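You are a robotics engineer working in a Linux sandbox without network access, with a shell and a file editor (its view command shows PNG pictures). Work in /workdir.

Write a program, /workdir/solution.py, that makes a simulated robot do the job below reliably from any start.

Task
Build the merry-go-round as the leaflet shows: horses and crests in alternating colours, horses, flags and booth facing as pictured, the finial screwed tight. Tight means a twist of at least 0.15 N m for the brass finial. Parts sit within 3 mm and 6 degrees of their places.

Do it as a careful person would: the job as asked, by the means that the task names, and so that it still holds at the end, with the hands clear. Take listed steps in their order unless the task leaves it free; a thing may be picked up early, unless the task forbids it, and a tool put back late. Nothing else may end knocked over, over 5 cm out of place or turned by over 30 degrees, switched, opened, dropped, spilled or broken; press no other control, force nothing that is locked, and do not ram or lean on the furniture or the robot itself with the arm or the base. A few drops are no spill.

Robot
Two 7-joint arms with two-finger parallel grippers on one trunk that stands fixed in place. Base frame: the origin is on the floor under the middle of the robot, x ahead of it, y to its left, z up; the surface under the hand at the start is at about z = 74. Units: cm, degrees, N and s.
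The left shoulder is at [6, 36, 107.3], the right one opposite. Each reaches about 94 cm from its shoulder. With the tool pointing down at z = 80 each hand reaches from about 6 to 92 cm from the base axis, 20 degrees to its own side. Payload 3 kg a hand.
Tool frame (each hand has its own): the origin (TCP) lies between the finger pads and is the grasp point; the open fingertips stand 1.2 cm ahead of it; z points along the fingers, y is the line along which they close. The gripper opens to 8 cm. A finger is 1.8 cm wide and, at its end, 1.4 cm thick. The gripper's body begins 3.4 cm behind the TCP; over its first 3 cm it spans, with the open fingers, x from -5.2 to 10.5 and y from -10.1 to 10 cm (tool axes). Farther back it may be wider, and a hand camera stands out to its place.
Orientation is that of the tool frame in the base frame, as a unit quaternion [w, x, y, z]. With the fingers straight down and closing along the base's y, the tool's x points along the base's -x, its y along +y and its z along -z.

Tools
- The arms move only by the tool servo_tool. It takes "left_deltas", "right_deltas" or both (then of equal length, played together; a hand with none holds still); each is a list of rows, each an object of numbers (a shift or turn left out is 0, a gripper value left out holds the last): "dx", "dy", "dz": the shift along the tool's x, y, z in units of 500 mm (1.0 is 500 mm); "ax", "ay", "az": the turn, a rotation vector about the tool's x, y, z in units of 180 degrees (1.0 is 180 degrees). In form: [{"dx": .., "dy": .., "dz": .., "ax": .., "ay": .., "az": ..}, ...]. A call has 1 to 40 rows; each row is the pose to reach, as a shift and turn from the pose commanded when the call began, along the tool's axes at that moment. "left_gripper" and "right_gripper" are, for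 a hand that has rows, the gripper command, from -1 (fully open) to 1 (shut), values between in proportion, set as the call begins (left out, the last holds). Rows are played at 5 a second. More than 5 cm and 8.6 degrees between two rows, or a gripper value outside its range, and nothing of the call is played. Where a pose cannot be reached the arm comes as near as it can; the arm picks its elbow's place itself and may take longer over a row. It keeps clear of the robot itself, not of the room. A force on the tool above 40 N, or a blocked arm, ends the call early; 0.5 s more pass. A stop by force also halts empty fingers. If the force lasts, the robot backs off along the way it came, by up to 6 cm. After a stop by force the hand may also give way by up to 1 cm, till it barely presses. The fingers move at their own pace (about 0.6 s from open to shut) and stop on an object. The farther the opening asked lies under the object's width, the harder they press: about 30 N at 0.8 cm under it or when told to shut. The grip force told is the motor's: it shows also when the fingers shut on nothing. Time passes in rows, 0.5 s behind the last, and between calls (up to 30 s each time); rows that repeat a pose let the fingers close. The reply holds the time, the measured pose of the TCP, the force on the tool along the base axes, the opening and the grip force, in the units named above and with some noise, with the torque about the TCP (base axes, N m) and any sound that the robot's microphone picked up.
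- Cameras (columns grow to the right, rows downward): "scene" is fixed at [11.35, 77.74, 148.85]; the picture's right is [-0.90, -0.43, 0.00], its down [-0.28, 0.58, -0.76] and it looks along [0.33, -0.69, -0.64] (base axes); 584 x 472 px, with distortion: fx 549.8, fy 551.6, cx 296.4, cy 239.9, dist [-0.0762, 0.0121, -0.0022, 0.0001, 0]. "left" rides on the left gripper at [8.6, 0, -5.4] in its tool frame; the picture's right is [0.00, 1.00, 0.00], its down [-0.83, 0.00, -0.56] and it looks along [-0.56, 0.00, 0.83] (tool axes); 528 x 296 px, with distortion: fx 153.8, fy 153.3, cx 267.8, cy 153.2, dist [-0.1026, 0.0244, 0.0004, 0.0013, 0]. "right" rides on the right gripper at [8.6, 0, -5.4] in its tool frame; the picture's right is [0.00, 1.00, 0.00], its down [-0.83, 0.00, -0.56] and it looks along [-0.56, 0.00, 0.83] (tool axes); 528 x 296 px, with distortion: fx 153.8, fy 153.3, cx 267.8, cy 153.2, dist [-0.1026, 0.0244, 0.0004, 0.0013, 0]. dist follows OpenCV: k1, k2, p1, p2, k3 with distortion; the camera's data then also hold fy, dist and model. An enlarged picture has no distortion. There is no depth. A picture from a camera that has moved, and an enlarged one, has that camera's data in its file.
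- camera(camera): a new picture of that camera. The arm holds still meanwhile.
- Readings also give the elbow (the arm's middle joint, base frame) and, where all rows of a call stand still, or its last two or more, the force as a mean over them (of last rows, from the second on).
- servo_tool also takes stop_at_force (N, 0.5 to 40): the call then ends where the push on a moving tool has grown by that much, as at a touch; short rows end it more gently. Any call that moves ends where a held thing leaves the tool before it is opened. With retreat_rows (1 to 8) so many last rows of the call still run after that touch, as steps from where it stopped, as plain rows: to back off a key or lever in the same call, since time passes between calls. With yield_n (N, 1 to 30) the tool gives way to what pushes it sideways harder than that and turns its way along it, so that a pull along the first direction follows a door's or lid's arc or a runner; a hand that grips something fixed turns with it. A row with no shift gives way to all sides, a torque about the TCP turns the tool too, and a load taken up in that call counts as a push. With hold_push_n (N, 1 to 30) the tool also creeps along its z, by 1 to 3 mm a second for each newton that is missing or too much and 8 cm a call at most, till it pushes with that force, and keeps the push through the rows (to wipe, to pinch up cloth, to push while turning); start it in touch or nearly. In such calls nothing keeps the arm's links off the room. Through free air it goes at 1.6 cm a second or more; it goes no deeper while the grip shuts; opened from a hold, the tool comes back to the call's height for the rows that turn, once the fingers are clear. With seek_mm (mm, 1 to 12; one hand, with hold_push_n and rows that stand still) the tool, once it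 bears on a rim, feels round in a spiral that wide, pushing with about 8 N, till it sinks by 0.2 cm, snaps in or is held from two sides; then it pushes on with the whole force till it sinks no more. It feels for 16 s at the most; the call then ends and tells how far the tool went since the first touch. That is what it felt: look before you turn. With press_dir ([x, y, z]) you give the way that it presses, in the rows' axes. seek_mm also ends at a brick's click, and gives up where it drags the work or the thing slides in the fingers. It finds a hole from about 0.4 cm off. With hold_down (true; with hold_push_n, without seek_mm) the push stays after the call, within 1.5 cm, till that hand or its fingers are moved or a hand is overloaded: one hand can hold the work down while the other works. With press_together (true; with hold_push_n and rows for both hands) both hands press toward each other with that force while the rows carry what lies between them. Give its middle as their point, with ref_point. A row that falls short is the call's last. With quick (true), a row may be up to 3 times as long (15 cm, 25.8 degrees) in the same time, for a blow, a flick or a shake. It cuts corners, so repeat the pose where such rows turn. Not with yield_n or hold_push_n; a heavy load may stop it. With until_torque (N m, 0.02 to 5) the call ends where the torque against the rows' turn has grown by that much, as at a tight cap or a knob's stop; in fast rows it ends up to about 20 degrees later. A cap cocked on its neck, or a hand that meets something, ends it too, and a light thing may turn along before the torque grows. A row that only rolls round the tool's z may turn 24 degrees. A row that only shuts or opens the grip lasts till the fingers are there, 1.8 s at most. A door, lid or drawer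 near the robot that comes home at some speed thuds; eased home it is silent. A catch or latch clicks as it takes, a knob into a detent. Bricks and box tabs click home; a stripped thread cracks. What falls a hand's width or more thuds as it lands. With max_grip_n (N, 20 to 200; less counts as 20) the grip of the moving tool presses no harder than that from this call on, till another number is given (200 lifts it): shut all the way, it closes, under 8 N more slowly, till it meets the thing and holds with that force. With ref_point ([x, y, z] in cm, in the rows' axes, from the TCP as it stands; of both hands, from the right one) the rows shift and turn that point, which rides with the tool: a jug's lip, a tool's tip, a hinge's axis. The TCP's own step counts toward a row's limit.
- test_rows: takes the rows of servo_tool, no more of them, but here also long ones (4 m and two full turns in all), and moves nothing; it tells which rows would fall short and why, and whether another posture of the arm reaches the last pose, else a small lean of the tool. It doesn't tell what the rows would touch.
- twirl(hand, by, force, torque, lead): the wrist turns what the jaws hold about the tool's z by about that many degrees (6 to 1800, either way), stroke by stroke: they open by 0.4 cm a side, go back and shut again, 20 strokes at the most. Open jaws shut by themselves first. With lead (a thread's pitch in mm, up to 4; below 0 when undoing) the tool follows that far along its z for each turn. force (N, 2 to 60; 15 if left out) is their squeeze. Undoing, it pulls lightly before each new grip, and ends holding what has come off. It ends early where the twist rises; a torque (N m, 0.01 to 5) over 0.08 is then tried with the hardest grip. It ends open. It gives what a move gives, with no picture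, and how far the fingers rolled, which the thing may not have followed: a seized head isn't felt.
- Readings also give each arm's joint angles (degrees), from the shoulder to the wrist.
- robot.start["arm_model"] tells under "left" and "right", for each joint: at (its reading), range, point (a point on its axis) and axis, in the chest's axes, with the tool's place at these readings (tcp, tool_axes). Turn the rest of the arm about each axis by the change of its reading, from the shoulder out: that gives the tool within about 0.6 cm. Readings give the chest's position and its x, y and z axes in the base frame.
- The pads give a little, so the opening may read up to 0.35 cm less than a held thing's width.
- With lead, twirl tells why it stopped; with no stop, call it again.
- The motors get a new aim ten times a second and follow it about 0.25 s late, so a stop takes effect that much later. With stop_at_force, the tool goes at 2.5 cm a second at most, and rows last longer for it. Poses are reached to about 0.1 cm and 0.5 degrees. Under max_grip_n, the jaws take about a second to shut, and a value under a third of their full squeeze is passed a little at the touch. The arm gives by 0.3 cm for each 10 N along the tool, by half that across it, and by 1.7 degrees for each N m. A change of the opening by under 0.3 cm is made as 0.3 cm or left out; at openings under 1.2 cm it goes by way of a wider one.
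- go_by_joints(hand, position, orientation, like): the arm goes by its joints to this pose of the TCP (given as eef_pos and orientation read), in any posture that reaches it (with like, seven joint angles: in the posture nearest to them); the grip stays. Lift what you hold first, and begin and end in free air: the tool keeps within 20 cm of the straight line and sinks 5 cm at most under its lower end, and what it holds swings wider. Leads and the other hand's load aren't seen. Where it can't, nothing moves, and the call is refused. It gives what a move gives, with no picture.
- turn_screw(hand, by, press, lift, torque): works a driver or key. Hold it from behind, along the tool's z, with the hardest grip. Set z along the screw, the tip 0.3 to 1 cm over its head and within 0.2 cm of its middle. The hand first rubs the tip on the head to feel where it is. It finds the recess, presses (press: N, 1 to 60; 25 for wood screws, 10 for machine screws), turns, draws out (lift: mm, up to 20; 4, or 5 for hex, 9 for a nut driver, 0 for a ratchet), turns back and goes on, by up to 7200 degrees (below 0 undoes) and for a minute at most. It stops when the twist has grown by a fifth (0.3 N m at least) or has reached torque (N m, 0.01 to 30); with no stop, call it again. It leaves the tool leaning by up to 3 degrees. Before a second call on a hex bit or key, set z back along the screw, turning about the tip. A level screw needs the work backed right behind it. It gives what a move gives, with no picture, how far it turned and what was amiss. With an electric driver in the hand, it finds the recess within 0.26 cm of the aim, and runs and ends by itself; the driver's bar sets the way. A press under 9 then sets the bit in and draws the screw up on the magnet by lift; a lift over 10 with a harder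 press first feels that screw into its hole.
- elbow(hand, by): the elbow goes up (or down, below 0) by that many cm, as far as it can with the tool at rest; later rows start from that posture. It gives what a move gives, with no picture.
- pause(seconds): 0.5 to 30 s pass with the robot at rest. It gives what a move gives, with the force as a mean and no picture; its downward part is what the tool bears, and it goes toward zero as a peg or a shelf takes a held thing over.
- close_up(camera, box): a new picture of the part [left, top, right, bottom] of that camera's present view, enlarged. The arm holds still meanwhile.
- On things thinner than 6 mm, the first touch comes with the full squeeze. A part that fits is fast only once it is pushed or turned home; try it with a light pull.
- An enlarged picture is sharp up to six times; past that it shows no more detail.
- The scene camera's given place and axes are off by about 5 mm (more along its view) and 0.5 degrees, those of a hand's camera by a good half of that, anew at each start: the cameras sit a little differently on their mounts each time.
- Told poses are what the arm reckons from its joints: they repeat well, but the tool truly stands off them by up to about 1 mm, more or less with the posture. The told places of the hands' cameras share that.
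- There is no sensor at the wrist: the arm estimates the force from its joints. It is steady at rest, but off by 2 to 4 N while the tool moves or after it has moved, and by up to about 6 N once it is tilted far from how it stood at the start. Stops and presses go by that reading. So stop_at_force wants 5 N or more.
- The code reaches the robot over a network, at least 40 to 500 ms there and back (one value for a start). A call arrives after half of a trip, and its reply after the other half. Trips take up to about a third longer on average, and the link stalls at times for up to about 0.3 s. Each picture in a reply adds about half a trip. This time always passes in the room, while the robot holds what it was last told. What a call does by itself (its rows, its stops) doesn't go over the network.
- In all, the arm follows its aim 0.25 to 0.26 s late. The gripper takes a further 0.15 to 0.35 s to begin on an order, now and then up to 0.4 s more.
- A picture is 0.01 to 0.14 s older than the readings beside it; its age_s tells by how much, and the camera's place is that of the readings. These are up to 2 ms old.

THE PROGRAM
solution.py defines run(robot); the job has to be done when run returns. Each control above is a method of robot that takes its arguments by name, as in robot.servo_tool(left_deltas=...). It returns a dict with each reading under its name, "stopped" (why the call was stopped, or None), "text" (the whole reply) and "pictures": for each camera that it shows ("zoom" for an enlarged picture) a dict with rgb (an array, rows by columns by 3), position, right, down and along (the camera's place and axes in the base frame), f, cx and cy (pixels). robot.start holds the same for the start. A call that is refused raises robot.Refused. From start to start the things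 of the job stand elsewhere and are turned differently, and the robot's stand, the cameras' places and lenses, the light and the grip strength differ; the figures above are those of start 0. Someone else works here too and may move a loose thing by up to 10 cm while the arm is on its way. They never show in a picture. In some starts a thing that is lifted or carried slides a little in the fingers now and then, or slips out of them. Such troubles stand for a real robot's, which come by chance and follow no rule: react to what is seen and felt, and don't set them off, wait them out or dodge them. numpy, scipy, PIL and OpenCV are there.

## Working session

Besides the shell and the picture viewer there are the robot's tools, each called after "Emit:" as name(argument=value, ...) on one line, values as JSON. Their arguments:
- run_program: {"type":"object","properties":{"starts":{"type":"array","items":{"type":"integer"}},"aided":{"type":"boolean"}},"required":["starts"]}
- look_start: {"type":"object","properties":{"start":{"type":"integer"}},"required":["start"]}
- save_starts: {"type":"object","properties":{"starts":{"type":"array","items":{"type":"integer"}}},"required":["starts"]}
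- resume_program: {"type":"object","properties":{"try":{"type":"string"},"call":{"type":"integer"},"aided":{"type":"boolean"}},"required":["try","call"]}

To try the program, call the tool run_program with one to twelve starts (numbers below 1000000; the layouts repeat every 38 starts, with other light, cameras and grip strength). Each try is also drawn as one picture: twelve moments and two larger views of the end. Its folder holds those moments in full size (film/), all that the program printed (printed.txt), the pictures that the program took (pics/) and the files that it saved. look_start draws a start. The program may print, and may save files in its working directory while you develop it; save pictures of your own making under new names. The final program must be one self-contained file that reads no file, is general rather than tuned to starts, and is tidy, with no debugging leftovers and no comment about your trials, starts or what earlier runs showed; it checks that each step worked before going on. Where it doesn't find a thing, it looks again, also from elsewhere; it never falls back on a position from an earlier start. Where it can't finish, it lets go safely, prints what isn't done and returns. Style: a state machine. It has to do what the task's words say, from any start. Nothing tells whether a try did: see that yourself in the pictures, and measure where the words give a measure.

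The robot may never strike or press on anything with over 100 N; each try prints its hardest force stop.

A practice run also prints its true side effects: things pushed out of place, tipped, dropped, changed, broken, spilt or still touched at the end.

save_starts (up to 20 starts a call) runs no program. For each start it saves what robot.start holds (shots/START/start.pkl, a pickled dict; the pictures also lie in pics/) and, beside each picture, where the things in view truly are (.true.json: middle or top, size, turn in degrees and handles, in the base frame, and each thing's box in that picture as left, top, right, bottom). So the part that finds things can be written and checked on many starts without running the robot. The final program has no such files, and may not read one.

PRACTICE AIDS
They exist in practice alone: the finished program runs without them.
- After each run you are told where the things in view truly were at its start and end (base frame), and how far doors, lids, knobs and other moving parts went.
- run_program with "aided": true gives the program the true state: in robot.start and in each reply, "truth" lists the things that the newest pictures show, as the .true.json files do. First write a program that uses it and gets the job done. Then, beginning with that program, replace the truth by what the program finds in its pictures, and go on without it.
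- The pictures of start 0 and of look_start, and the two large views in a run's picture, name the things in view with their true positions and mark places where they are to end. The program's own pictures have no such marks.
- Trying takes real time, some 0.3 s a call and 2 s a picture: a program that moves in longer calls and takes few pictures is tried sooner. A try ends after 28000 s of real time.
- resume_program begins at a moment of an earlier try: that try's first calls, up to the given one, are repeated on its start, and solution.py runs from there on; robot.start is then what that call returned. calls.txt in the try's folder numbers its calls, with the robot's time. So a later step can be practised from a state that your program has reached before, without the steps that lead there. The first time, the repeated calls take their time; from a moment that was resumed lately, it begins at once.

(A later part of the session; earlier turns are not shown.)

Emit:
run_program(starts=[0,6,11,13,15,17,18,20,24,35])

```text
start 0: the program ran to its end; ended at 65 s after 35 calls; force stops 0; side effects: none; picture: runs/011_start0/film.png
truly, at the start (base frame, cm): fairground plinth middle [48.8, -7.7, 76.9], turned 79.0 degrees; round platform middle [58.3, 34.3, 75.8], turned 33.0 degrees; carousel horse middle [43.2, 32.4, 78.6], turned -90.0 degrees; carousel horse middle [38.0, 25.4, 78.6], turned -90.0 degrees; carousel horse middle [60.2, 13.4, 78.6], turned -90.0 degrees; carousel horse middle [38.0, 32.4, 78.6], turned -90.0 degrees; carousel horse middle [55.6, 13.4, 78.6], turned -90.0 degrees; carousel horse middle [51.0, 13.4, 78.6], turned -90.0 degrees; centre column middle [40.2, -35.5, 80.3], turned 8.0 degrees; upper deck middle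 [57.2, -43.5, 75.5], turned 117.0 degrees; painted crest middle [34.0, -26.3, 76.3], turned -87.0 degrees; painted crest middle [38.6, -26.0, 76.3], turned -87.0 degrees; painted crest middle [47.8, -25.5, 76.3], turned -87.0 degrees; painted crest middle [43.2, -25.7, 76.3], turned -87.0 degrees; painted crest middle [52.4, -25.2, 76.3], turned -87.0 degrees; painted crest middle [57.0, -24.9, 76.3], turned -87.0 degrees
truly, at the end (base frame, cm): fairground plinth middle [48.8, -7.7, 76.9], turned 79.0 degrees; round platform middle [58.3, 34.3, 75.8], turned 33.0 degrees; carousel horse middle [43.2, 32.4, 78.6], turned -90.0 degrees; carousel horse middle [38.0, 25.4, 78.6], turned -90.0 degrees; carousel horse middle [60.2, 13.4, 78.6], turned -90.0 degrees; carousel horse middle [38.0, 32.4, 78.6], turned -90.0 degrees; carousel horse middle [55.6, 13.4, 78.6], turned -90.0 degrees; carousel horse middle [51.0, 13.4, 78.6], turned -90.0 degrees; centre column middle [40.2, -35.5, 80.3], turned 8.0 degrees; upper deck middle [57.2, -43.5, 75.5], turned 117.0 degrees; painted crest middle [34.0, -26.3, 76.3], turned -87.0 degrees; painted crest middle [38.6, -26.0, 76.3], turned -87.0 degrees; painted crest middle [47.8, -25.5, 76.3], turned -87.0 degrees; painted crest middle [43.2, -25.7, 76.3], turned -87.0 degrees; painted crest middle [52.4, -25.2, 76.3], turned -87.0 degrees; painted crest middle [57.0, -24.9, 76.3], turned -87.0 degrees
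right [ 48. -50. 102.] err [ 0.02 -0.02 -0.03 -0.    0.11 -0.11] J [ -8. -14. -10. 142.  -3.  52. -16.] 0.2 4.5
left [ 45.97 -11.72  91.25] err [ 0.    0.06  0.03 -0.1  -0.05  0.08] J [ 44.  24.   6. 111.  -4.  46. 108.] 0.0 8.4
left [43.96 -6.86 91.25] err [-0.01  0.02 -0.03 -0.02 -0.23 -0.24] J [ 33.  17.  16. 122.  -7.  41.  44.] 0.0 12.1
left [48.35 -2.84 91.25] err [-0.03  0.02 -0.02 -0.17  0.15  0.22] J [ 18.  18.  25. 121. -12.  42. -34.] 0.0 15.9
left [42.39 29.98 97.87] err [0.01 0.02 0.03 0.   0.   0.13] J [  1. -24.   9. 158.   5.  46. -49.] 0.0 20.9
left [38.39 22.29 97.87] err [-0.01 -0.01 -0.04 -0.23 -0.11  0.  ] J [ -1. -30.  26. 160.  16.  48.  11.] 0.0 25.0
left [42.39 14.6  97.87] err [ 0.03 -0.   -0.03  0.15 -0.05 -0.03] J [-14. -19.  45. 148.  19.  47.  71.] 0.0 29.0
left [ 48.  50. 102.] err [-0.06  0.07  0.04 -0.11 -0.11  0.11] J [-21. -14.   3. 142.   1.  52. -19.] 0.0 34.2
right [45.97 -3.71 91.25] err [-0.02 -0.04  0.02  0.1  -0.05 -0.23] J [  8.  10.  30. 134.  -8.  38.  99.] 0.0 39.4
right [43.96 -8.56 91.25] err [ 0.   -0.04  0.05  0.12 -0.1   0.02] J [  2.   2.  34. 143.  -2.  35.  28.] 0.0 43.0
right [ 48.35 -12.58  91.25] err [ 0.09  0.01  0.04 -0.15  0.17  0.11] J [ -4.   5.  33. 140.  -4.  36. -53.] 0.0 46.9
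right [ 42.39 -45.4   97.87] err [ 0.05  0.02  0.01 -0.31  0.1   0.33] J [-26. -23.  12. 157.   6.  46. -74.] 0.0 51.9
right [ 38.39 -37.71  97.87] err [ 0.03  0.   -0.   -0.    0.   -0.11] J [-27. -36.  27. 165.  20.  50. -18.] 0.0 55.9
right [ 42.39 -30.02  97.87] err [-0.   -0.02  0.03 -0.1   0.05  0.03] J [-35. -33.  47. 157.  30.  51.  41.] 0.0 59.9
right [ 48. -50. 102.] err [ 0.01  0.    0.01  0.23  0.11 -0.  ] J [-42. -16.  23. 142.   8.  52. -24.] 0.0 64.5

start 6: the program ran to its end; ended at 62 s after 35 calls; force stops 0; side effects: none; picture: runs/011_start6/film.png
truly, at the start (base frame, cm): fairground plinth middle [58.3, -1.0, 76.9], turned -164.0 degrees; round platform middle [69.3, 45.3, 75.8], turned -62.0 degrees; carousel horse middle [52.3, 44.3, 78.6], turned -93.0 degrees; carousel horse middle [46.8, 37.5, 78.6], turned -93.0 degrees; carousel horse middle [68.3, 24.4, 78.6], turned -93.0 degrees; carousel horse middle [47.1, 44.5, 78.6], turned -93.0 degrees; carousel horse middle [63.7, 24.6, 78.6], turned -93.0 degrees; carousel horse middle [59.1, 24.9, 78.6], turned -93.0 degrees; centre column middle [45.0, -31.9, 80.3], turned 115.0 degrees; upper deck middle [70.8, -39.7, 75.5], turned -96.0 degrees; painted crest middle [47.1, -22.3, 76.3], turned -91.0 degrees; painted crest middle [51.7, -22.4, 76.3], turned -91.0 degrees; painted crest middle [60.9, -22.6, 76.3], turned -91.0 degrees; painted crest middle [56.3, -22.5, 76.3], turned -91.0 degrees; painted crest middle [65.5, -22.6, 76.3], turned -91.0 degrees; painted crest middle [70.1, -22.7, 76.3], turned -91.0 degrees
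truly, at the end (base frame, cm): fairground plinth middle [58.3, -1.0, 76.9], turned -164.0 degrees; round platform middle [69.3, 45.3, 75.8], turned -62.0 degrees; carousel horse middle [52.3, 44.3, 78.6], turned -93.0 degrees; carousel horse middle [46.8, 37.5, 78.6], turned -93.0 degrees; carousel horse middle [68.3, 24.4, 78.6], turned -93.0 degrees; carousel horse middle [47.1, 44.5, 78.6], turned -93.0 degrees; carousel horse middle [63.7, 24.6, 78.6], turned -93.0 degrees; carousel horse middle [59.1, 24.9, 78.6], turned -93.0 degrees; centre column middle [45.0, -31.9, 80.3], turned 115.0 degrees; upper deck middle [70.8, -39.7, 75.5], turned -96.0 degrees; painted crest middle [47.1, -22.3, 76.3], turned -91.0 degrees; painted crest middle [51.7, -22.4, 76.3], turned -91.0 degrees; painted crest middle [60.9, -22.6, 76.3], turned -91.0 degrees; painted crest middle [56.3, -22.5, 76.3], turned -91.0 degrees; painted crest middle [65.5, -22.6, 76.3], turned -91.0 degrees; painted crest middle [70.1, -22.7, 76.3], turned -91.0 degrees
right [ 48. -50. 102.] err [ 0.04 -0.03  0.02 -0.11  0.   -0.23] J [-11. -14.  -8. 142.  -2.  52. -17.] 0.2 4.3
left [55.44 -5.11 91.25] err [ 0.04  0.02  0.1  -0.15 -0.21  0.08] J [ 31.  27.  10. 106.  -6.  48.  99.] 0.0 8.2
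left [53.43 -0.25 91.25] err [-0.01 -0.01 -0.   -0.11  0.01 -0.02] J [ 18.  21.  20. 116. -10.  44.  34.] 0.0 11.7
left [57.82  3.77 91.25] err [-0.02  0.01 -0.   -0.01  0.16  0.22] J [  4.  25.  30. 113. -17.  46. -42.] 0.0 15.5
left [51.86 36.59 97.87] err [-0.02 -0.04  0.02 -0.05 -0.1  -0.08] J [-17.  -8.  16. 142.   3.  45. -58.] 0.0 20.2
left [47.86 28.9  97.87] err [-0.04 -0.01  0.01  0.    0.    0.  ] J [-20. -15.  30. 148.  10.  46.   2.] 0.0 24.0
left [51.86 21.21 97.87] err [ 0.03 -0.05  0.03 -0.26 -0.   -0.03] J [-24.  -5.  42. 138.   4.  46.  70.] 0.0 27.8
left [ 48.  50. 102.] err [ 0.01 -0.04  0.    0.11  0.11 -0.  ] J [-29. -14.  10. 142.   3.  52. -21.] 0.0 32.4
right [55.44  2.9  91.25] err [-0.08 -0.03  0.05 -0.1   0.05  0.28] J [ 18.  26.  22. 109. -13.  47. 102.] 0.0 37.8
right [53.43 -1.95 91.25] err [-0.07 -0.08  0.02 -0.21 -0.25  0.02] J [  2.  22.  34. 119. -18.  44.  38.] 0.0 41.4
right [57.82 -5.97 91.25] err [ 0.06 -0.13  0.01 -0.01 -0.16 -0.06] J [-13.  28.  46. 115. -27.  48. -37.] 0.0 45.0
right [ 51.86 -38.79  97.87] err [ 0.07  0.19 -0.11  0.2   0.11  0.23] J [-43. -10.  40. 142.   9.  46. -65.] 0.0 49.8
right [ 47.86 -31.1   97.87] err [-0.03  0.01  0.03  0.11 -0.11 -0.23] J [-43. -21.  50. 148.  22.  48. -10.] 0.0 53.8
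right [ 51.86 -23.41  97.87] err [-0.    0.04  0.03  0.21  0.15 -0.23] J [-60. -18.  75. 138.  23.  49.  53.] 0.0 57.5
right [ 48. -50. 102.] err [-0.03 -0.01  0.02 -0.23  0.   -0.11] J [-54. -17.  35. 142.  12.  53. -28.] 0.0 61.9

start 11: the program ran to its end; ended at 51 s after 35 calls; force stops 0; side effects: none; picture: runs/011_start11/film.png
truly, at the start (base frame, cm): fairground plinth middle [68.0, -1.7, 76.9], turned -86.0 degrees; round platform middle [71.7, 35.8, 75.8], turned 6.0 degrees; carousel horse middle [58.9, 38.0, 78.6], turned -92.0 degrees; carousel horse middle [53.4, 31.2, 78.6], turned -92.0 degrees; carousel horse middle [75.2, 18.5, 78.6], turned -92.0 degrees; carousel horse middle [53.7, 38.2, 78.6], turned -92.0 degrees; carousel horse middle [70.6, 18.6, 78.6], turned -92.0 degrees; carousel horse middle [66.0, 18.8, 78.6], turned -92.0 degrees; centre column middle [57.8, -34.7, 80.3], turned -63.0 degrees; upper deck middle [73.0, -39.7, 75.5], turned -4.0 degrees; painted crest middle [52.6, -26.0, 76.3], turned -87.0 degrees; painted crest middle [57.2, -25.7, 76.3], turned -87.0 degrees; painted crest middle [66.4, -25.2, 76.3], turned -87.0 degrees; painted crest middle [61.8, -25.5, 76.3], turned -87.0 degrees; painted crest middle [71.0, -25.0, 76.3], turned -87.0 degrees; painted crest middle [75.6, -24.8, 76.3], turned -87.0 degrees
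truly, at the end (base frame, cm): fairground plinth middle [68.0, -1.7, 76.9], turned -86.0 degrees; round platform middle [71.7, 35.8, 75.8], turned 6.0 degrees; carousel horse middle [58.9, 38.0, 78.6], turned -92.0 degrees; carousel horse middle [53.4, 31.2, 78.6], turned -92.0 degrees; carousel horse middle [75.2, 18.5, 78.6], turned -92.0 degrees; carousel horse middle [53.7, 38.2, 78.6], turned -92.0 degrees; carousel horse middle [70.6, 18.6, 78.6], turned -92.0 degrees; carousel horse middle [66.0, 18.8, 78.6], turned -92.0 degrees; centre column middle [57.8, -34.7, 80.3], turned -63.0 degrees; upper deck middle [73.0, -39.7, 75.5], turned -4.0 degrees; painted crest middle [52.6, -26.0, 76.3], turned -87.0 degrees; painted crest middle [57.2, -25.7, 76.3], turned -87.0 degrees; painted crest middle [66.4, -25.2, 76.3], turned -87.0 degrees; painted crest middle [61.8, -25.5, 76.3], turned -87.0 degrees; painted crest middle [71.0, -25.0, 76.3], turned -87.0 degrees; painted crest middle [75.6, -24.8, 76.3], turned -87.0 degrees
right [ 48. -50. 102.] err [ 0.04 -0.01 -0.04  0.    0.    0.  ] J [ -7. -15. -12. 142.  -4.  52. -16.] 0.2 4.7
left [65.63 -5.7  91.25] err [-0.03  0.02 -0.05  0.05 -0.1  -0.03] J [34. 41.  1. 81. -1. 58. 90.] 0.0 8.1
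left [63.62 -0.85 91.25] err [ 0.02  0.   -0.02  0.21 -0.25 -0.02] J [22. 34. 12. 95. -8. 52. 28.] 0.0 11.0
left [68.01  3.17 91.25] err [-0.02 -0.06  0.02 -0.17  0.15 -0.11] J [  9.  39.  23.  89. -18.  56. -47.] 0.0 14.2
left [62.05 35.99 97.87] err [0.02 0.03 0.02 0.05 0.1  0.18] J [-14.   9.  15. 122.  -3.  49. -53.] 0.0 17.9
left [58.05 28.3  97.87] err [ 0.04 -0.   -0.04  0.11  0.23 -0.  ] J [ -7.   3.  15. 129.  -1.  48.   9.] 0.0 20.7
left [62.05 20.61 97.87] err [ 0.   -0.    0.01  0.1   0.05 -0.03] J [  2.  12.  14. 118.  -4.  50.  73.] 0.0 23.4
left [ 48.  50. 102.] err [ 0.04  0.05 -0.01  0.23  0.23  0.11] J [-15. -14.  -3. 142.  -1.  52. -18.] 0.0 27.2
right [65.63  2.31 91.25] err [-0.01  0.01 -0.07  0.2  -0.11 -0.08] J [24. 38. 11. 87. -8. 56. 92.] 0.0 32.4
right [63.62 -2.55 91.25] err [ 0.02  0.02 -0.06  0.02 -0.23  0.13] J [ 11.  32.  22. 100. -15.  51.  29.] 0.0 35.2
right [68.01 -6.57 91.25] err [ 0.    0.02 -0.    0.25  0.07 -0.06] J [ -3.  39.  34.  93. -26.  56. -45.] 0.0 38.3
right [ 62.05 -39.39  97.87] err [ 0.06  0.03 -0.05 -0.15 -0.21  0.23] J [-32.  10.  29. 122.  -6.  50. -54.] 0.0 42.1
right [ 58.05 -31.7   97.87] err [ 0.04  0.02 -0.03  0.23  0.   -0.11] J [-24.   3.  29. 130.  -2.  47.   6.] 0.0 44.8
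right [ 62.05 -24.01  97.87] err [ 0.01  0.01  0.01  0.    0.   -0.08] J [-17.  12.  30. 120.  -8.  50.  72.] 0.0 47.6
right [ 48. -50. 102.] err [ 0.07  0.03 -0.03 -0.23 -0.11  0.  ] J [-28. -15.   9. 143.   3.  52. -21.] 0.0 51.1

start 13: the program ran to its end; ended at 67 s after 35 calls; force stops 0; side effects: none; picture: runs/011_start13/film.png
truly, at the start (base frame, cm): fairground plinth middle [60.1, 7.2, 76.9], turned 11.0 degrees; round platform middle [72.2, 44.5, 75.8], turned -69.0 degrees; carousel horse middle [52.9, 48.6, 78.6], turned -97.0 degrees; carousel horse middle [46.8, 42.4, 78.6], turned -97.0 degrees; carousel horse middle [67.3, 27.6, 78.6], turned -97.0 degrees; carousel horse middle [47.7, 49.3, 78.6], turned -97.0 degrees; carousel horse middle [62.7, 28.2, 78.6], turned -97.0 degrees; carousel horse middle [58.2, 28.8, 78.6], turned -97.0 degrees; centre column middle [49.7, -22.8, 80.3], turned -102.0 degrees; upper deck middle [64.4, -28.2, 75.5], turned -90.0 degrees; painted crest middle [47.5, -13.2, 76.3], turned -90.0 degrees; painted crest middle [52.1, -13.2, 76.3], turned -90.0 degrees; painted crest middle [61.3, -13.2, 76.3], turned -90.0 degrees; painted crest middle [56.7, -13.2, 76.3], turned -90.0 degrees; painted crest middle [65.9, -13.2, 76.3], turned -90.0 degrees; painted crest middle [70.5, -13.2, 76.3], turned -90.0 degrees
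truly, at the end (base frame, cm): fairground plinth middle [60.1, 7.2, 76.9], turned 11.0 degrees; round platform middle [72.2, 44.5, 75.8], turned -69.0 degrees; carousel horse middle [52.9, 48.6, 78.6], turned -97.0 degrees; carousel horse middle [46.8, 42.4, 78.6], turned -97.0 degrees; carousel horse middle [67.3, 27.6, 78.6], turned -97.0 degrees; carousel horse middle [47.7, 49.3, 78.6], turned -97.0 degrees; carousel horse middle [62.7, 28.2, 78.6], turned -97.0 degrees; carousel horse middle [58.2, 28.8, 78.6], turned -97.0 degrees; centre column middle [49.7, -22.8, 80.3], turned -102.0 degrees; upper deck middle [64.4, -28.2, 75.5], turned -90.0 degrees; painted crest middle [47.5, -13.2, 76.3], turned -90.0 degrees; painted crest middle [52.1, -13.2, 76.3], turned -90.0 degrees; painted crest middle [61.3, -13.2, 76.3], turned -90.0 degrees; painted crest middle [56.7, -13.2, 76.3], turned -90.0 degrees; painted crest middle [65.9, -13.2, 76.3], turned -90.0 degrees; painted crest middle [70.5, -13.2, 76.3], turned -90.0 degrees
right [ 48. -50. 102.] err [ 0.01 -0.01  0.06  0.    0.    0.  ] J [ -2. -15. -16. 142.  -5.  52. -15.] 0.2 6.0
left [57.63  3.14 91.25] err [-0.02 -0.02 -0.02 -0.05 -0.15  0.23] J [ 23.  22.  10. 113.  -6.  45.  91.] 0.0 9.7
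left [55.62  7.99 91.25] err [-0.04 -0.03 -0.03 -0.14 -0.33 -0.02] J [ 11.  17.  19. 123.  -8.  41.  25.] 0.0 13.4
left [60.   12.01 91.25] err [ 0.03 -0.02 -0.02  0.16  0.01  0.22] J [ -3.  21.  27. 118. -14.  44. -52.] 0.0 17.2
left [54.05 44.83 97.87] err [-0.04  0.02  0.03 -0.05 -0.1   0.28] J [-22.  -3.  12. 137.   1.  46. -66.] 0.0 22.3
left [50.04 37.14 97.87] err [-0.01 -0.01  0.01 -0.23  0.    0.  ] J [-24. -12.  23. 146.   6.  45.  -6.] 0.0 26.3
left [54.05 29.45 97.87] err [ 0.   -0.05 -0.   -0.15  0.05 -0.03] J [-25.  -4.  32. 137.   3.  46.  61.] 0.0 30.3
left [ 48.  50. 102.] err [ 0.   -0.04  0.03  0.23 -0.11 -0.11] J [-27. -14.   8. 143.   3.  52. -20.] 0.0 34.9
right [57.63 11.15 91.25] err [-0.03  0.05 -0.    0.05  0.1  -0.08] J [ 31.  37.  14.  90. -10.  55. 103.] 0.0 40.8
right [55.62  6.29 91.25] err [-0.04  0.02 -0.06  0.01 -0.11 -0.1 ] J [ 18.  31.  25. 103. -16.  50.  41.] 0.0 44.5
right [60.    2.27 91.25] err [ 0.03 -0.09 -0.    0.16 -0.01 -0.06] J [  3.  36.  38. 100. -27.  53. -34.] 0.0 48.4
right [ 54.05 -30.55  97.87] err [0.02 0.02 0.03 0.1  0.05 0.08] J [-24.  -4.  31. 138.   3.  46. -51.] 0.0 53.4
right [ 50.04 -22.86  97.87] err [-0.01  0.01 -0.02 -0.11 -0.34 -0.11] J [-25. -10.  42. 142.  10.  46.   9.] 0.0 57.4
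right [ 54.05 -15.17  97.87] err [ 0.   -0.01  0.03  0.15 -0.21  0.03] J [-25.   4.  49. 130.  -4.  48.  82.] 0.0 61.4
right [ 48. -50. 102.] err [ 0.    0.02  0.09  0.   -0.23  0.11] J [-34. -15.  15. 143.   5.  52. -22.] 0.0 66.6

start 15: the program ran to its end; ended at 54 s after 35 calls; force stops 0; side effects: none; picture: runs/011_start15/film.png
truly, at the start (base frame, cm): fairground plinth middle [58.1, 0.3, 76.9], turned 103.0 degrees; round platform middle [71.1, 37.0, 75.8], turned 140.0 degrees; carousel horse middle [52.7, 40.2, 78.6], turned -90.0 degrees; carousel horse middle [47.4, 33.2, 78.6], turned -90.0 degrees; carousel horse middle [69.6, 21.2, 78.6], turned -90.0 degrees; carousel horse middle [47.5, 40.2, 78.6], turned -90.0 degrees; carousel horse middle [65.0, 21.2, 78.6], turned -90.0 degrees; carousel horse middle [60.4, 21.2, 78.6], turned -90.0 degrees; centre column middle [53.6, -33.9, 80.3], turned 92.0 degrees; upper deck middle [67.1, -35.0, 75.5], turned 9.0 degrees; painted crest middle [46.9, -22.9, 76.3], turned -86.0 degrees; painted crest middle [51.5, -22.6, 76.3], turned -86.0 degrees; painted crest middle [60.7, -21.9, 76.3], turned -86.0 degrees; painted crest middle [56.1, -22.2, 76.3], turned -86.0 degrees; painted crest middle [65.3, -21.5, 76.3], turned -86.0 degrees; painted crest middle [69.8, -21.2, 76.3], turned -86.0 degrees
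truly, at the end (base frame, cm): fairground plinth middle [58.1, 0.3, 76.9], turned 103.0 degrees; round platform middle [71.1, 37.0, 75.8], turned 140.0 degrees; carousel horse middle [52.7, 40.2, 78.6], turned -90.0 degrees; carousel horse middle [47.4, 33.2, 78.6], turned -90.0 degrees; carousel horse middle [69.6, 21.2, 78.6], turned -90.0 degrees; carousel horse middle [47.5, 40.2, 78.6], turned -90.0 degrees; carousel horse middle [65.0, 21.2, 78.6], turned -90.0 degrees; carousel horse middle [60.4, 21.2, 78.6], turned -90.0 degrees; centre column middle [53.6, -33.9, 80.3], turned 92.0 degrees; upper deck middle [67.1, -35.0, 75.5], turned 9.0 degrees; painted crest middle [46.9, -22.9, 76.3], turned -86.0 degrees; painted crest middle [51.5, -22.6, 76.3], turned -86.0 degrees; painted crest middle [60.7, -21.9, 76.3], turned -86.0 degrees; painted crest middle [56.1, -22.2, 76.3], turned -86.0 degrees; painted crest middle [65.3, -21.5, 76.3], turned -86.0 degrees; painted crest middle [69.8, -21.2, 76.3], turned -86.0 degrees
right [ 48. -50. 102.] err [ 0.    0.02 -0.01  0.    0.    0.  ] J [ -6. -15. -13. 142.  -4.  52. -15.] 0.2 5.3
left [55.53 -4.01 91.25] err [-0.   -0.01 -0.   -0.1  -0.05 -0.03] J [ 29.  26.  11. 107.  -6.  47.  98.] 0.0 8.8
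left [53.52  0.84 91.25] err [-0.06  0.02  0.01 -0.23  0.02 -0.02] J [ 17.  20.  20. 118. -10.  44.  34.] 0.0 11.8
left [57.91  4.87 91.25] err [-0.04  0.01 -0.01 -0.01  0.16 -0.11] J [  2.  24.  30. 114. -17.  46. -43.] 0.0 15.0
left [51.95 37.68 97.87] err [ 0.02 -0.02 -0.01 -0.1   0.05  0.03] J [-18.  -8.  16. 142.   3.  45. -59.] 0.0 19.0
left [47.95 30.   97.87] err [ 0.03 -0.05 -0.02 -0.11  0.   -0.11] J [-21. -16.  30. 148.  11.  46.   0.] 0.0 22.0
left [51.95 22.31 97.87] err [-0.03  0.    0.03 -0.15 -0.21 -0.18] J [-25.  -6.  42. 138.   5.  46.  68.] 0.0 25.0
left [ 48.  50. 102.] err [ 0.01  0.05 -0.06  0.    0.34  0.11] J [-30. -14.  12. 142.   4.  52. -21.] 0.0 28.6
right [55.53  4.   91.25] err [0.01 0.03 0.01 0.   0.   0.13] J [ 22.  27.  18. 107. -11.  48. 101.] 0.0 33.8
right [53.52 -0.85 91.25] err [ 0.01 -0.04 -0.04 -0.23 -0.02 -0.21] J [  9.  22.  29. 118. -14.  44.  36.] 0.0 36.9
right [57.91 -4.88 91.25] err [ 0.03 -0.04 -0.02  0.01  0.16 -0.06] J [ -7.  27.  40. 114. -24.  47. -39.] 0.0 40.1
right [ 51.95 -37.69  97.87] err [ 0.02 -0.02 -0.   -0.1  -0.05 -0.18] J [-30.  -8.  28. 142.   6.  46. -62.] 0.0 44.2
right [ 47.95 -30.    97.87] err [ 0.   -0.01 -0.   -0.   -0.11 -0.23] J [-33. -18.  42. 148.  16.  46.  -4.] 0.0 47.2
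right [ 51.95 -22.32  97.87] err [ 0.01  0.05 -0.04 -0.1   0.05  0.03] J [-45.  -9.  62. 138.  11.  46.  64.] 0.0 50.2
right [ 48. -50. 102.] err [ 0.05 -0.05 -0.01 -0.11 -0.23  0.11] J [-44. -16.  25. 142.   9.  52. -25.] 0.0 53.8

start 17: the program ran to its end; ended at 64 s after 35 calls; force stops 0; side effects: none; picture: runs/011_start17/film.png
truly, at the start (base frame, cm): fairground plinth middle [56.4, 8.4, 76.9], turned -137.0 degrees; round platform middle [67.5, 48.5, 75.8], turned 30.0 degrees; carousel horse middle [51.4, 50.3, 78.6], turned -97.0 degrees; carousel horse middle [45.4, 43.9, 78.6], turned -97.0 degrees; carousel horse middle [66.0, 29.4, 78.6], turned -97.0 degrees; carousel horse middle [46.2, 50.9, 78.6], turned -97.0 degrees; carousel horse middle [61.5, 30.0, 78.6], turned -97.0 degrees; carousel horse middle [56.9, 30.5, 78.6], turned -97.0 degrees; centre column middle [57.0, -20.0, 80.3], turned 71.0 degrees; upper deck middle [71.3, -29.3, 75.5], turned -1.0 degrees; painted crest middle [44.9, -12.5, 76.3], turned -86.0 degrees; painted crest middle [49.5, -12.2, 76.3], turned -86.0 degrees; painted crest middle [58.6, -11.5, 76.3], turned -86.0 degrees; painted crest middle [54.1, -11.9, 76.3], turned -86.0 degrees; painted crest middle [63.2, -11.2, 76.3], turned -86.0 degrees; painted crest middle [67.8, -10.9, 76.3], turned -86.0 degrees
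truly, at the end (base frame, cm): fairground plinth middle [56.4, 8.4, 76.9], turned -137.0 degrees; round platform middle [67.5, 48.5, 75.8], turned 30.0 degrees; carousel horse middle [51.4, 50.3, 78.6], turned -97.0 degrees; carousel horse middle [45.4, 43.9, 78.6], turned -97.0 degrees; carousel horse middle [66.0, 29.4, 78.6], turned -97.0 degrees; carousel horse middle [46.2, 50.9, 78.6], turned -97.0 degrees; carousel horse middle [61.5, 30.0, 78.6], turned -97.0 degrees; carousel horse middle [56.9, 30.5, 78.6], turned -97.0 degrees; centre column middle [57.0, -20.0, 80.3], turned 71.0 degrees; upper deck middle [71.3, -29.3, 75.5], turned -1.0 degrees; painted crest middle [44.9, -12.5, 76.3], turned -86.0 degrees; painted crest middle [49.5, -12.2, 76.3], turned -86.0 degrees; painted crest middle [58.6, -11.5, 76.3], turned -86.0 degrees; painted crest middle [54.1, -11.9, 76.3], turned -86.0 degrees; painted crest middle [63.2, -11.2, 76.3], turned -86.0 degrees; painted crest middle [67.8, -10.9, 76.3], turned -86.0 degrees
right [ 48. -50. 102.] err [ 0.02 -0.01  0.07 -0.    0.   -0.11] J [ -4. -15. -14. 142.  -4.  52. -15.] 0.2 5.2
left [53.85  4.46 91.25] err [ 0.02 -0.01  0.02  0.11 -0.2   0.08] J [ 20.  17.  14. 122.  -6.  42.  93.] 0.0 9.0
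left [51.84  9.32 91.25] err [-0.06 -0.05 -0.01  0.12  0.1  -0.02] J [  9.  11.  21. 131.  -6.  39.  25.] 0.0 12.5
left [56.23 13.34 91.25] err [ 0.    0.02 -0.02 -0.24 -0.09  0.06] J [ -3.  15.  27. 127. -11.  40. -53.] 0.0 16.2
left [50.27 46.16 97.87] err [0.02 0.   0.01 0.   0.26 0.03] J [-21.  -8.   9. 143.   2.  45. -69.] 0.0 20.9
left [46.27 38.47 97.87] err [ 0.03 -0.01 -0.02  0.23 -0.11 -0.23] J [-24. -18.  21. 152.  10.  46. -10.] 0.0 24.8
left [50.27 30.78 97.87] err [-0.02 -0.04 -0.02 -0.05  0.1  -0.03] J [-29. -12.  36. 144.  10.  46.  54.] 0.0 28.6
left [ 48.  50. 102.] err [ 0.02  0.   -0.03  0.11  0.    0.11] J [-31. -15.  12. 142.   4.  52. -22.] 0.0 33.0
right [53.85 12.47 91.25] err [-0.04  0.01  0.02  0.05  0.1   0.03] J [ 30.  34.  18.  95. -13.  53. 108.] 0.1 38.9
right [51.84  7.62 91.25] err [ 0.   -0.02  0.03 -0.02  0.23  0.13] J [ 15.  29.  31. 108. -19.  49.  46.] 0.0 42.4
right [56.23  3.59 91.25] err [-0.05 -0.04 -0.03  0.08  0.08 -0.06] J [  0.  34.  43. 105. -29.  52. -28.] 0.0 46.1
right [ 50.27 -29.22  97.87] err [-0.02  0.03  0.02 -0.31 -0.16  0.08] J [-30. -12.  39. 144.  11.  46. -54.] 0.0 50.9
right [ 46.27 -21.53  97.87] err [ 0.01 -0.05  0.04  0.11  0.   -0.  ] J [-31. -20.  52. 147.  21.  48.   4.] 0.0 54.7
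right [ 50.27 -13.84  97.87] err [ 0.02 -0.01  0.02  0.26 -0.   -0.23] J [-56. -12.  82. 135.  16.  48.  70.] 0.0 58.5
right [ 48. -50. 102.] err [ 0.06 -0.04  0.01 -0.23 -0.11 -0.11] J [-47. -16.  28. 142.  10.  52. -26.] 0.0 63.5

start 18: the program ran to its end; ended at 55 s after 35 calls; force stops 0; side effects: none; picture: runs/011_start18/film.png
truly, at the start (base frame, cm): fairground plinth middle [64.4, 12.5, 76.9], turned 97.0 degrees; round platform middle [75.2, 52.8, 75.8], turned -165.0 degrees; carousel horse middle [58.2, 52.4, 78.6], turned -90.0 degrees; carousel horse middle [53.0, 45.4, 78.6], turned -90.0 degrees; carousel horse middle [75.2, 33.5, 78.6], turned -90.0 degrees; carousel horse middle [53.0, 52.4, 78.6], turned -90.0 degrees; carousel horse middle [70.6, 33.5, 78.6], turned -90.0 degrees; carousel horse middle [66.0, 33.5, 78.6], turned -90.0 degrees; centre column middle [65.2, -23.1, 80.3], turned 163.0 degrees; upper deck middle [77.5, -23.9, 75.5], turned -174.0 degrees; painted crest middle [52.5, -8.2, 76.3], turned -90.0 degrees; painted crest middle [57.1, -8.2, 76.3], turned -90.0 degrees; painted crest middle [66.3, -8.2, 76.3], turned -90.0 degrees; painted crest middle [61.7, -8.2, 76.3], turned -90.0 degrees; painted crest middle [70.9, -8.2, 76.3], turned -90.0 degrees; painted crest middle [75.5, -8.2, 76.3], turned -90.0 degrees
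truly, at the end (base frame, cm): fairground plinth middle [64.4, 12.5, 76.9], turned 97.0 degrees; round platform middle [75.2, 52.8, 75.8], turned -165.0 degrees; carousel horse middle [58.2, 52.4, 78.6], turned -90.0 degrees; carousel horse middle [53.0, 45.4, 78.6], turned -90.0 degrees; carousel horse middle [75.2, 33.5, 78.6], turned -90.0 degrees; carousel horse middle [53.0, 52.4, 78.6], turned -90.0 degrees; carousel horse middle [70.6, 33.5, 78.6], turned -90.0 degrees; carousel horse middle [66.0, 33.5, 78.6], turned -90.0 degrees; centre column middle [65.2, -23.1, 80.3], turned 163.0 degrees; upper deck middle [77.5, -23.9, 75.5], turned -174.0 degrees; painted crest middle [52.5, -8.2, 76.3], turned -90.0 degrees; painted crest middle [57.1, -8.2, 76.3], turned -90.0 degrees; painted crest middle [66.3, -8.2, 76.3], turned -90.0 degrees; painted crest middle [61.7, -8.2, 76.3], turned -90.0 degrees; painted crest middle [70.9, -8.2, 76.3], turned -90.0 degrees; painted crest middle [75.5, -8.2, 76.3], turned -90.0 degrees
right [ 48. -50. 102.] err [ 0.03  0.   -0.02  0.23  0.   -0.11] J [ -8. -15. -10. 143.  -4.  52. -16.] 0.2 5.7
left [62.15  8.4  91.25] err [ 0.03  0.02 -0.   -0.2  -0.36 -0.13] J [ 20.  24.   7. 110.  -4.  46.  84.] 0.0 9.2
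left [60.14 13.26 91.25] err [-0.02 -0.01 -0.02  0.1  -0.12 -0.02] J [  7.  19.  16. 119.  -8.  43.  18.] 0.0 12.2
left [64.53 17.28 91.25] err [ 0.   -0.05 -0.   -0.08 -0.08  0.38] J [ -6.  25.  25. 112. -14.  46. -58.] 0.0 15.3
left [58.57 50.1  97.87] err [-0.   -0.03  0.03  0.11  0.2   0.03] J [-26.   6.  12. 126.  -2.  49. -69.] 0.0 19.3
left [54.57 42.41 97.87] err [-0.    0.   -0.01 -0.    0.11 -0.23] J [-21.  -3.  14. 136.   1.  46.  -8.] 0.0 22.3
left [58.57 34.72 97.87] err [ 0.1  -0.03 -0.   -0.15 -0.21  0.23] J [-16.   3.  18. 130.  -2.  48.  58.] 0.0 25.2
left [ 48.  50. 102.] err [ 0.02  0.02  0.   -0.11  0.23  0.11] J [-25. -14.   7. 142.   2.  52. -20.] 0.0 28.8
right [62.15 16.41 91.25] err [-0.06 -0.01 -0.01 -0.05  0.15 -0.08] J [ 34.  52.  14.  64. -12.  65. 103.] 0.1 34.9
right [60.14 11.56 91.25] err [-0.02 -0.03 -0.02  0.12 -0.1   0.13] J [ 21.  43.  26.  83. -21.  59.  42.] 0.0 37.8
right [64.53  7.54 91.25] err [ 0.03  0.01  0.01  0.01  0.32 -0.06] J [ 10.  49.  38.  79. -32.  63. -33.] 0.0 41.0
right [ 58.57 -25.28  97.87] err [ 0.    0.   -0.01 -0.15 -0.21 -0.18] J [-28.   6.  40. 127.  -5.  48. -40.] 0.0 45.0
right [ 54.57 -17.59  97.87] err [ 0.01 -0.01 -0.02 -0.11 -0.23 -0.11] J [-20.   2.  40. 131.  -2.  47.  22.] 0.0 48.0
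right [58.57 -9.9  97.87] err [ 0.01 -0.01 -0.    0.2  -0.11 -0.08] J [-10.  16.  38. 116. -12.  52.  90.] 0.0 51.0
right [ 48. -50. 102.] err [ 0.03 -0.05 -0.06 -0.11  0.   -0.11] J [-30. -15.  11. 142.   4.  52. -21.] 0.0 55.3

start 20: the program ran to its end; ended at 58 s after 35 calls; force stops 0; side effects: none; picture: runs/011_start20/film.png
truly, at the start (base frame, cm): fairground plinth middle [74.1, 6.2, 76.9], turned 171.0 degrees; round platform middle [74.3, 45.0, 75.8], turned -90.0 degrees; carousel horse middle [62.7, 49.7, 78.6], turned -90.0 degrees; carousel horse middle [57.5, 42.7, 78.6], turned -90.0 degrees; carousel horse middle [79.7, 30.7, 78.6], turned -90.0 degrees; carousel horse middle [57.5, 49.7, 78.6], turned -90.0 degrees; carousel horse middle [75.1, 30.7, 78.6], turned -90.0 degrees; carousel horse middle [70.5, 30.7, 78.6], turned -90.0 degrees; centre column middle [61.4, -21.6, 80.3], turned -72.0 degrees; upper deck middle [74.7, -27.1, 75.5], turned -89.0 degrees; painted crest middle [57.4, -12.6, 76.3], turned -89.0 degrees; painted crest middle [62.0, -12.4, 76.3], turned -89.0 degrees; painted crest middle [71.2, -12.2, 76.3], turned -89.0 degrees; painted crest middle [66.6, -12.3, 76.3], turned -89.0 degrees; painted crest middle [75.8, -12.1, 76.3], turned -89.0 degrees; painted crest middle [80.4, -12.0, 76.3], turned -89.0 degrees
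truly, at the end (base frame, cm): fairground plinth middle [74.1, 6.2, 76.9], turned 171.0 degrees; round platform middle [74.3, 45.0, 75.8], turned -90.0 degrees; carousel horse middle [62.7, 49.7, 78.6], turned -90.0 degrees; carousel horse middle [57.5, 42.7, 78.6], turned -90.0 degrees; carousel horse middle [79.7, 30.7, 78.6], turned -90.0 degrees; carousel horse middle [57.5, 49.7, 78.6], turned -90.0 degrees; carousel horse middle [75.1, 30.7, 78.6], turned -90.0 degrees; carousel horse middle [70.5, 30.7, 78.6], turned -90.0 degrees; centre column middle [61.4, -21.6, 80.3], turned -72.0 degrees; upper deck middle [74.7, -27.1, 75.5], turned -89.0 degrees; painted crest middle [57.4, -12.6, 76.3], turned -89.0 degrees; painted crest middle [62.0, -12.4, 76.3], turned -89.0 degrees; painted crest middle [71.2, -12.2, 76.3], turned -89.0 degrees; painted crest middle [66.6, -12.3, 76.3], turned -89.0 degrees; painted crest middle [75.8, -12.1, 76.3], turned -89.0 degrees; painted crest middle [80.4, -12.0, 76.3], turned -89.0 degrees
right [ 48. -50. 102.] err [-0.01 -0.03  0.03 -0.    0.   -0.11] J [ -7. -14. -11. 142.  -4.  52. -16.] 0.2 4.9
left [71.39  2.13 91.25] err [-0.02 -0.02 -0.03 -0.1  -0.05  0.33] J [24. 43.  4. 78. -3. 59. 84.] 0.0 9.0
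left [69.38  6.98 91.25] err [-0.05  0.04 -0.    0.09 -0.24  0.1 ] J [ 12.  37.  15.  91. -11.  54.  21.] 0.0 12.1
left [73.76 11.   91.25] err [-0.06 -0.01 -0.02  0.08  0.08  0.06] J [  1.  44.  26.  82. -21.  59. -54.] 0.0 15.3
left [67.81 43.82 97.87] err [ 0.02  0.08 -0.04  0.    0.   -0.08] J [-26.  19.  20. 108.  -8.  54. -57.] 0.0 19.5
left [63.8  36.13 97.87] err [ 0.02 -0.02 -0.02  0.   -0.23  0.  ] J [-16.  11.  16. 119.  -4.  50.   3.] 0.0 22.6
left [67.81 28.44 97.87] err [ 0.04 -0.08  0.04 -0.1  -0.05 -0.18] J [ -4.  19.  11. 108.  -5.  54.  65.] 0.0 25.7
left [ 48.  50. 102.] err [ 0.   -0.02  0.06  0.    0.11  0.11] J [-20. -14.   1. 142.   0.  52. -19.] 0.0 29.6
right [71.39 10.14 91.25] err [ 0.04 -0.05  0.04  0.05  0.1  -0.08] J [ 28.  64.  17.  41. -16.  76.  95.] 0.3 36.7
right [69.38  5.28 91.25] err [-0.02 -0.01  0.05  0.11  0.01  0.13] J [ 14.  52.  29.  69. -25.  65.  34.] 0.0 39.8
right [73.76  1.26 91.25] err [-0.01  0.05  0.01  0.    0.   -0.06] J [  8.  58.  37.  60. -33.  71. -43.] 0.0 43.1
right [ 67.81 -31.56  97.87] err [ 0.07 -0.05  0.01 -0.11  0.2   0.08] J [-34.  23.  42. 108. -19.  56. -39.] 0.0 47.2
right [ 63.8  -23.87  97.87] err [ 0.   -0.05  0.03 -0.    0.   -0.11] J [-23.  16.  36. 116. -12.  52.  20.] 0.0 50.3
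right [ 67.81 -16.18  97.87] err [ 0.01 -0.04  0.06 -0.05  0.15 -0.08] J [ -7.  25.  28. 101. -14.  57.  81.] 0.0 53.4
right [ 48. -50. 102.] err [ 0.01 -0.04  0.05 -0.11  0.23 -0.11] J [-31. -14.  13. 142.   4.  52. -22.] 0.0 58.0

start 24: the program ran to its end; ended at 65 s after 35 calls; force stops 0; side effects: none; picture: runs/011_start24/film.png
truly, at the start (base frame, cm): fairground plinth middle [63.4, -4.8, 76.9], turned 119.0 degrees; round platform middle [71.9, 37.5, 75.8], turned -78.0 degrees; carousel horse middle [57.9, 37.5, 78.6], turned -96.0 degrees; carousel horse middle [52.1, 31.1, 78.6], turned -96.0 degrees; carousel horse middle [72.9, 16.8, 78.6], turned -96.0 degrees; carousel horse middle [52.8, 38.0, 78.6], turned -96.0 degrees; carousel horse middle [68.3, 17.3, 78.6], turned -96.0 degrees; carousel horse middle [63.8, 17.8, 78.6], turned -96.0 degrees; centre column middle [57.1, -34.9, 80.3], turned 13.0 degrees; upper deck middle [73.8, -40.6, 75.5], turned 141.0 degrees; painted crest middle [52.5, -23.2, 76.3], turned -90.0 degrees; painted crest middle [57.1, -23.2, 76.3], turned -90.0 degrees; painted crest middle [66.3, -23.2, 76.3], turned -90.0 degrees; painted crest middle [61.7, -23.2, 76.3], turned -90.0 degrees; painted crest middle [70.9, -23.2, 76.3], turned -90.0 degrees; painted crest middle [75.5, -23.2, 76.3], turned -90.0 degrees
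truly, at the end (base frame, cm): fairground plinth middle [63.4, -4.8, 76.9], turned 119.0 degrees; round platform middle [71.9, 37.5, 75.8], turned -78.0 degrees; carousel horse middle [57.9, 37.5, 78.6], turned -96.0 degrees; carousel horse middle [52.1, 31.1, 78.6], turned -96.0 degrees; carousel horse middle [72.9, 16.8, 78.6], turned -96.0 degrees; carousel horse middle [52.8, 38.0, 78.6], turned -96.0 degrees; carousel horse middle [68.3, 17.3, 78.6], turned -96.0 degrees; carousel horse middle [63.8, 17.8, 78.6], turned -96.0 degrees; centre column middle [57.1, -34.9, 80.3], turned 13.0 degrees; upper deck middle [73.8, -40.6, 75.5], turned 141.0 degrees; painted crest middle [52.5, -23.2, 76.3], turned -90.0 degrees; painted crest middle [57.1, -23.2, 76.3], turned -90.0 degrees; painted crest middle [66.3, -23.2, 76.3], turned -90.0 degrees; painted crest middle [61.7, -23.2, 76.3], turned -90.0 degrees; painted crest middle [70.9, -23.2, 76.3], turned -90.0 degrees; painted crest middle [75.5, -23.2, 76.3], turned -90.0 degrees
right [ 48. -50. 102.] err [-0.03 -0.05 -0.04  0.    0.    0.  ] J [ -5. -15. -13. 142.  -4.  52. -15.] 0.2 5.3
left [60.76 -8.86 91.25] err [-0.01  0.01 -0.03 -0.1  -0.05 -0.03] J [39. 38.  1. 87. -1. 55. 95.] 0.0 9.4
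left [58.75 -4.   91.25] err [ 0.05 -0.04 -0.03 -0.12 -0.1  -0.02] J [ 27.  30.  12. 101.  -8.  50.  32.] 0.0 12.9
left [63.14  0.02 91.25] err [-0.04 -0.04  0.02 -0.16 -0.01  0.22] J [ 12.  34.  23.  97. -17.  52. -43.] 0.0 16.8
left [57.18 32.84 97.87] err [ 0.02 -0.02 -0.01 -0.21 -0.15  0.18] J [-10.   1.  14. 132.  -0.  47. -51.] 0.0 21.7
left [53.18 25.15 97.87] err [-0.01 -0.02  0.03 -0.23 -0.11  0.  ] J [ -6.  -4.  18. 138.   1.  46.  12.] 0.0 25.8
left [57.18 17.46 97.87] err [ 0.03  0.01  0.01 -0.21  0.15 -0.03] J [ -1.   6.  21. 126.  -3.  49.  77.] 0.0 29.7
left [ 48.  50. 102.] err [-0.06  0.02  0.02  0.11  0.   -0.  ] J [-13. -14.  -5. 142.  -2.  52. -17.] 0.0 34.5
right [60.76 -0.84 91.25] err [ 0.02 -0.03  0.01 -0.05 -0.1  -0.08] J [ 21.  29.  13. 104.  -8.  49.  93.] 0.0 39.8
right [58.75 -5.7  91.25] err [ 0.01  0.06 -0.   -0.09 -0.24  0.24] J [  8.  23.  23. 114. -13.  45.  29.] 0.0 43.4
right [63.14 -9.72 91.25] err [0.05 0.02 0.04 0.01 0.16 0.03] J [ -7.  30.  35. 108. -22.  49. -46.] 0.0 47.3
right [ 57.18 -42.54  97.87] err [ 0.03  0.03 -0.02  0.26  0.   -0.03] J [-31.   2.  24. 132.  -1.  47. -62.] 0.0 52.3
right [ 53.18 -34.85  97.87] err [ 0.01  0.01 -0.05 -0.23  0.    0.11] J [-27.  -6.  28. 140.   4.  46.  -2.] 0.0 56.2
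right [ 57.18 -27.16  97.87] err [ 0.01  0.03 -0.04  0.1  -0.05 -0.08] J [-23.   2.  33. 131.  -2.  47.  66.] 0.0 60.1
right [ 48. -50. 102.] err [ 0.02 -0.04  0.    0.11 -0.11 -0.23] J [-33. -15.  15. 142.   5.  52. -22.] 0.0 64.6

start 35: the program ran to its end; ended at 56 s after 35 calls; force stops 0; side effects: none; picture: runs/011_start35/film.png
truly, at the start (base frame, cm): fairground plinth middle [47.3, -6.6, 76.9], turned -108.0 degrees; round platform middle [57.6, 35.1, 75.8], turned -157.0 degrees; carousel horse middle [39.3, 34.5, 78.6], turned -90.0 degrees; carousel horse middle [34.1, 27.5, 78.6], turned -90.0 degrees; carousel horse middle [56.4, 15.5, 78.6], turned -90.0 degrees; carousel horse middle [34.1, 34.5, 78.6], turned -90.0 degrees; carousel horse middle [51.8, 15.5, 78.6], turned -90.0 degrees; carousel horse middle [47.2, 15.5, 78.6], turned -90.0 degrees; centre column middle [46.0, -39.8, 80.3], turned -94.0 degrees; upper deck middle [62.1, -43.3, 75.5], turned -30.0 degrees; painted crest middle [34.5, -27.0, 76.3], turned -84.0 degrees; painted crest middle [39.1, -26.5, 76.3], turned -84.0 degrees; painted crest middle [48.2, -25.6, 76.3], turned -84.0 degrees; painted crest middle [43.6, -26.0, 76.3], turned -84.0 degrees; painted crest middle [52.8, -25.1, 76.3], turned -84.0 degrees; painted crest middle [57.4, -24.6, 76.3], turned -84.0 degrees
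truly, at the end (base frame, cm): fairground plinth middle [47.3, -6.6, 76.9], turned -108.0 degrees; round platform middle [57.6, 35.1, 75.8], turned -157.0 degrees; carousel horse middle [39.3, 34.5, 78.6], turned -90.0 degrees; carousel horse middle [34.1, 27.5, 78.6], turned -90.0 degrees; carousel horse middle [56.4, 15.5, 78.6], turned -90.0 degrees; carousel horse middle [34.1, 34.5, 78.6], turned -90.0 degrees; carousel horse middle [51.8, 15.5, 78.6], turned -90.0 degrees; carousel horse middle [47.2, 15.5, 78.6], turned -90.0 degrees; centre column middle [46.0, -39.8, 80.3], turned -94.0 degrees; upper deck middle [62.1, -43.3, 75.5], turned -30.0 degrees; painted crest middle [34.5, -27.0, 76.3], turned -84.0 degrees; painted crest middle [39.1, -26.5, 76.3], turned -84.0 degrees; painted crest middle [48.2, -25.6, 76.3], turned -84.0 degrees; painted crest middle [43.6, -26.0, 76.3], turned -84.0 degrees; painted crest middle [52.8, -25.1, 76.3], turned -84.0 degrees; painted crest middle [57.4, -24.6, 76.3], turned -84.0 degrees
right [ 48. -50. 102.] err [ 0.02 -0.03  0.02 -0.    0.   -0.11] J [-12. -14.  -6. 142.  -2.  52. -17.] 0.2 4.0
left [ 44.75 -10.6   91.25] err [ 0.04 -0.02  0.03  0.05 -0.1  -0.03] J [ 44.  21.   7. 115.  -4.  44. 108.] 0.0 8.0
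left [42.74 -5.74 91.25] err [-0.   -0.01 -0.02  0.33 -0.14  0.1 ] J [ 32.  15.  16. 126.  -6.  40.  43.] 0.0 11.1
left [47.13 -1.72 91.25] err [-0.02  0.01 -0.01  0.09 -0.24  0.06] J [ 18.  16.  24. 125. -10.  41. -36.] 0.0 14.5
left [41.17 31.1  97.87] err [-0.02  0.06 -0.08 -0.05 -0.1   0.44] J [  2. -27.   7. 160.   4.  46. -51.] 0.0 18.7
left [37.17 23.41 97.87] err [-0.02  0.01 -0.05  0.   -0.11  0.34] J [ -0. -33.  24. 163.  17.  49.   9.] 0.0 21.9
left [41.17 15.72 97.87] err [-0.02 -0.02 -0.07  0.11 -0.2   0.23] J [-12. -22.  43. 151.  20.  47.  70.] 0.0 25.1
left [ 48.  50. 102.] err [-0.03  0.    0.01  0.   -0.11  0.  ] J [-21. -14.   3. 142.   1.  52. -19.] 0.0 29.4
right [44.75 -2.59 91.25] err [-0.02  0.02  0.03 -0.21 -0.15  0.13] J [  5.  10.  36. 135. -10.  38. 103.] 0.1 34.3
right [42.74 -7.44 91.25] err [-0.03 -0.01  0.09 -0.    0.    0.13] J [ -2.   2.  40. 144.  -2.  35.  30.] 0.0 37.7
right [ 47.13 -11.46  91.25] err [ 0.   -0.04  0.05  0.01  0.16 -0.06] J [ -8.   4.  38. 141.  -5.  36. -51.] 0.0 41.0
right [ 41.17 -44.28  97.87] err [ 0.06 -0.04  0.03 -0.2  -0.11  0.08] J [-30. -26.  17. 159.  10.  47. -76.] 0.0 45.2
right [ 37.17 -36.59  97.87] err [ 0.04  0.03  0.06  0.23 -0.23  0.23] J [-29. -41.  32. 166.  26.  53. -20.] 0.0 48.6
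right [ 41.17 -28.9   97.87] err [-0.04 -0.04  0.05 -0.05 -0.1   0.18] J [-39. -39.  52. 158.  38.  55.  38.] 0.0 51.8
right [ 48. -50. 102.] err [ 0.03 -0.03  0.02  0.11  0.11 -0.11] J [-48. -16.  28. 142.  10.  52. -26.] 0.0 55.6
```

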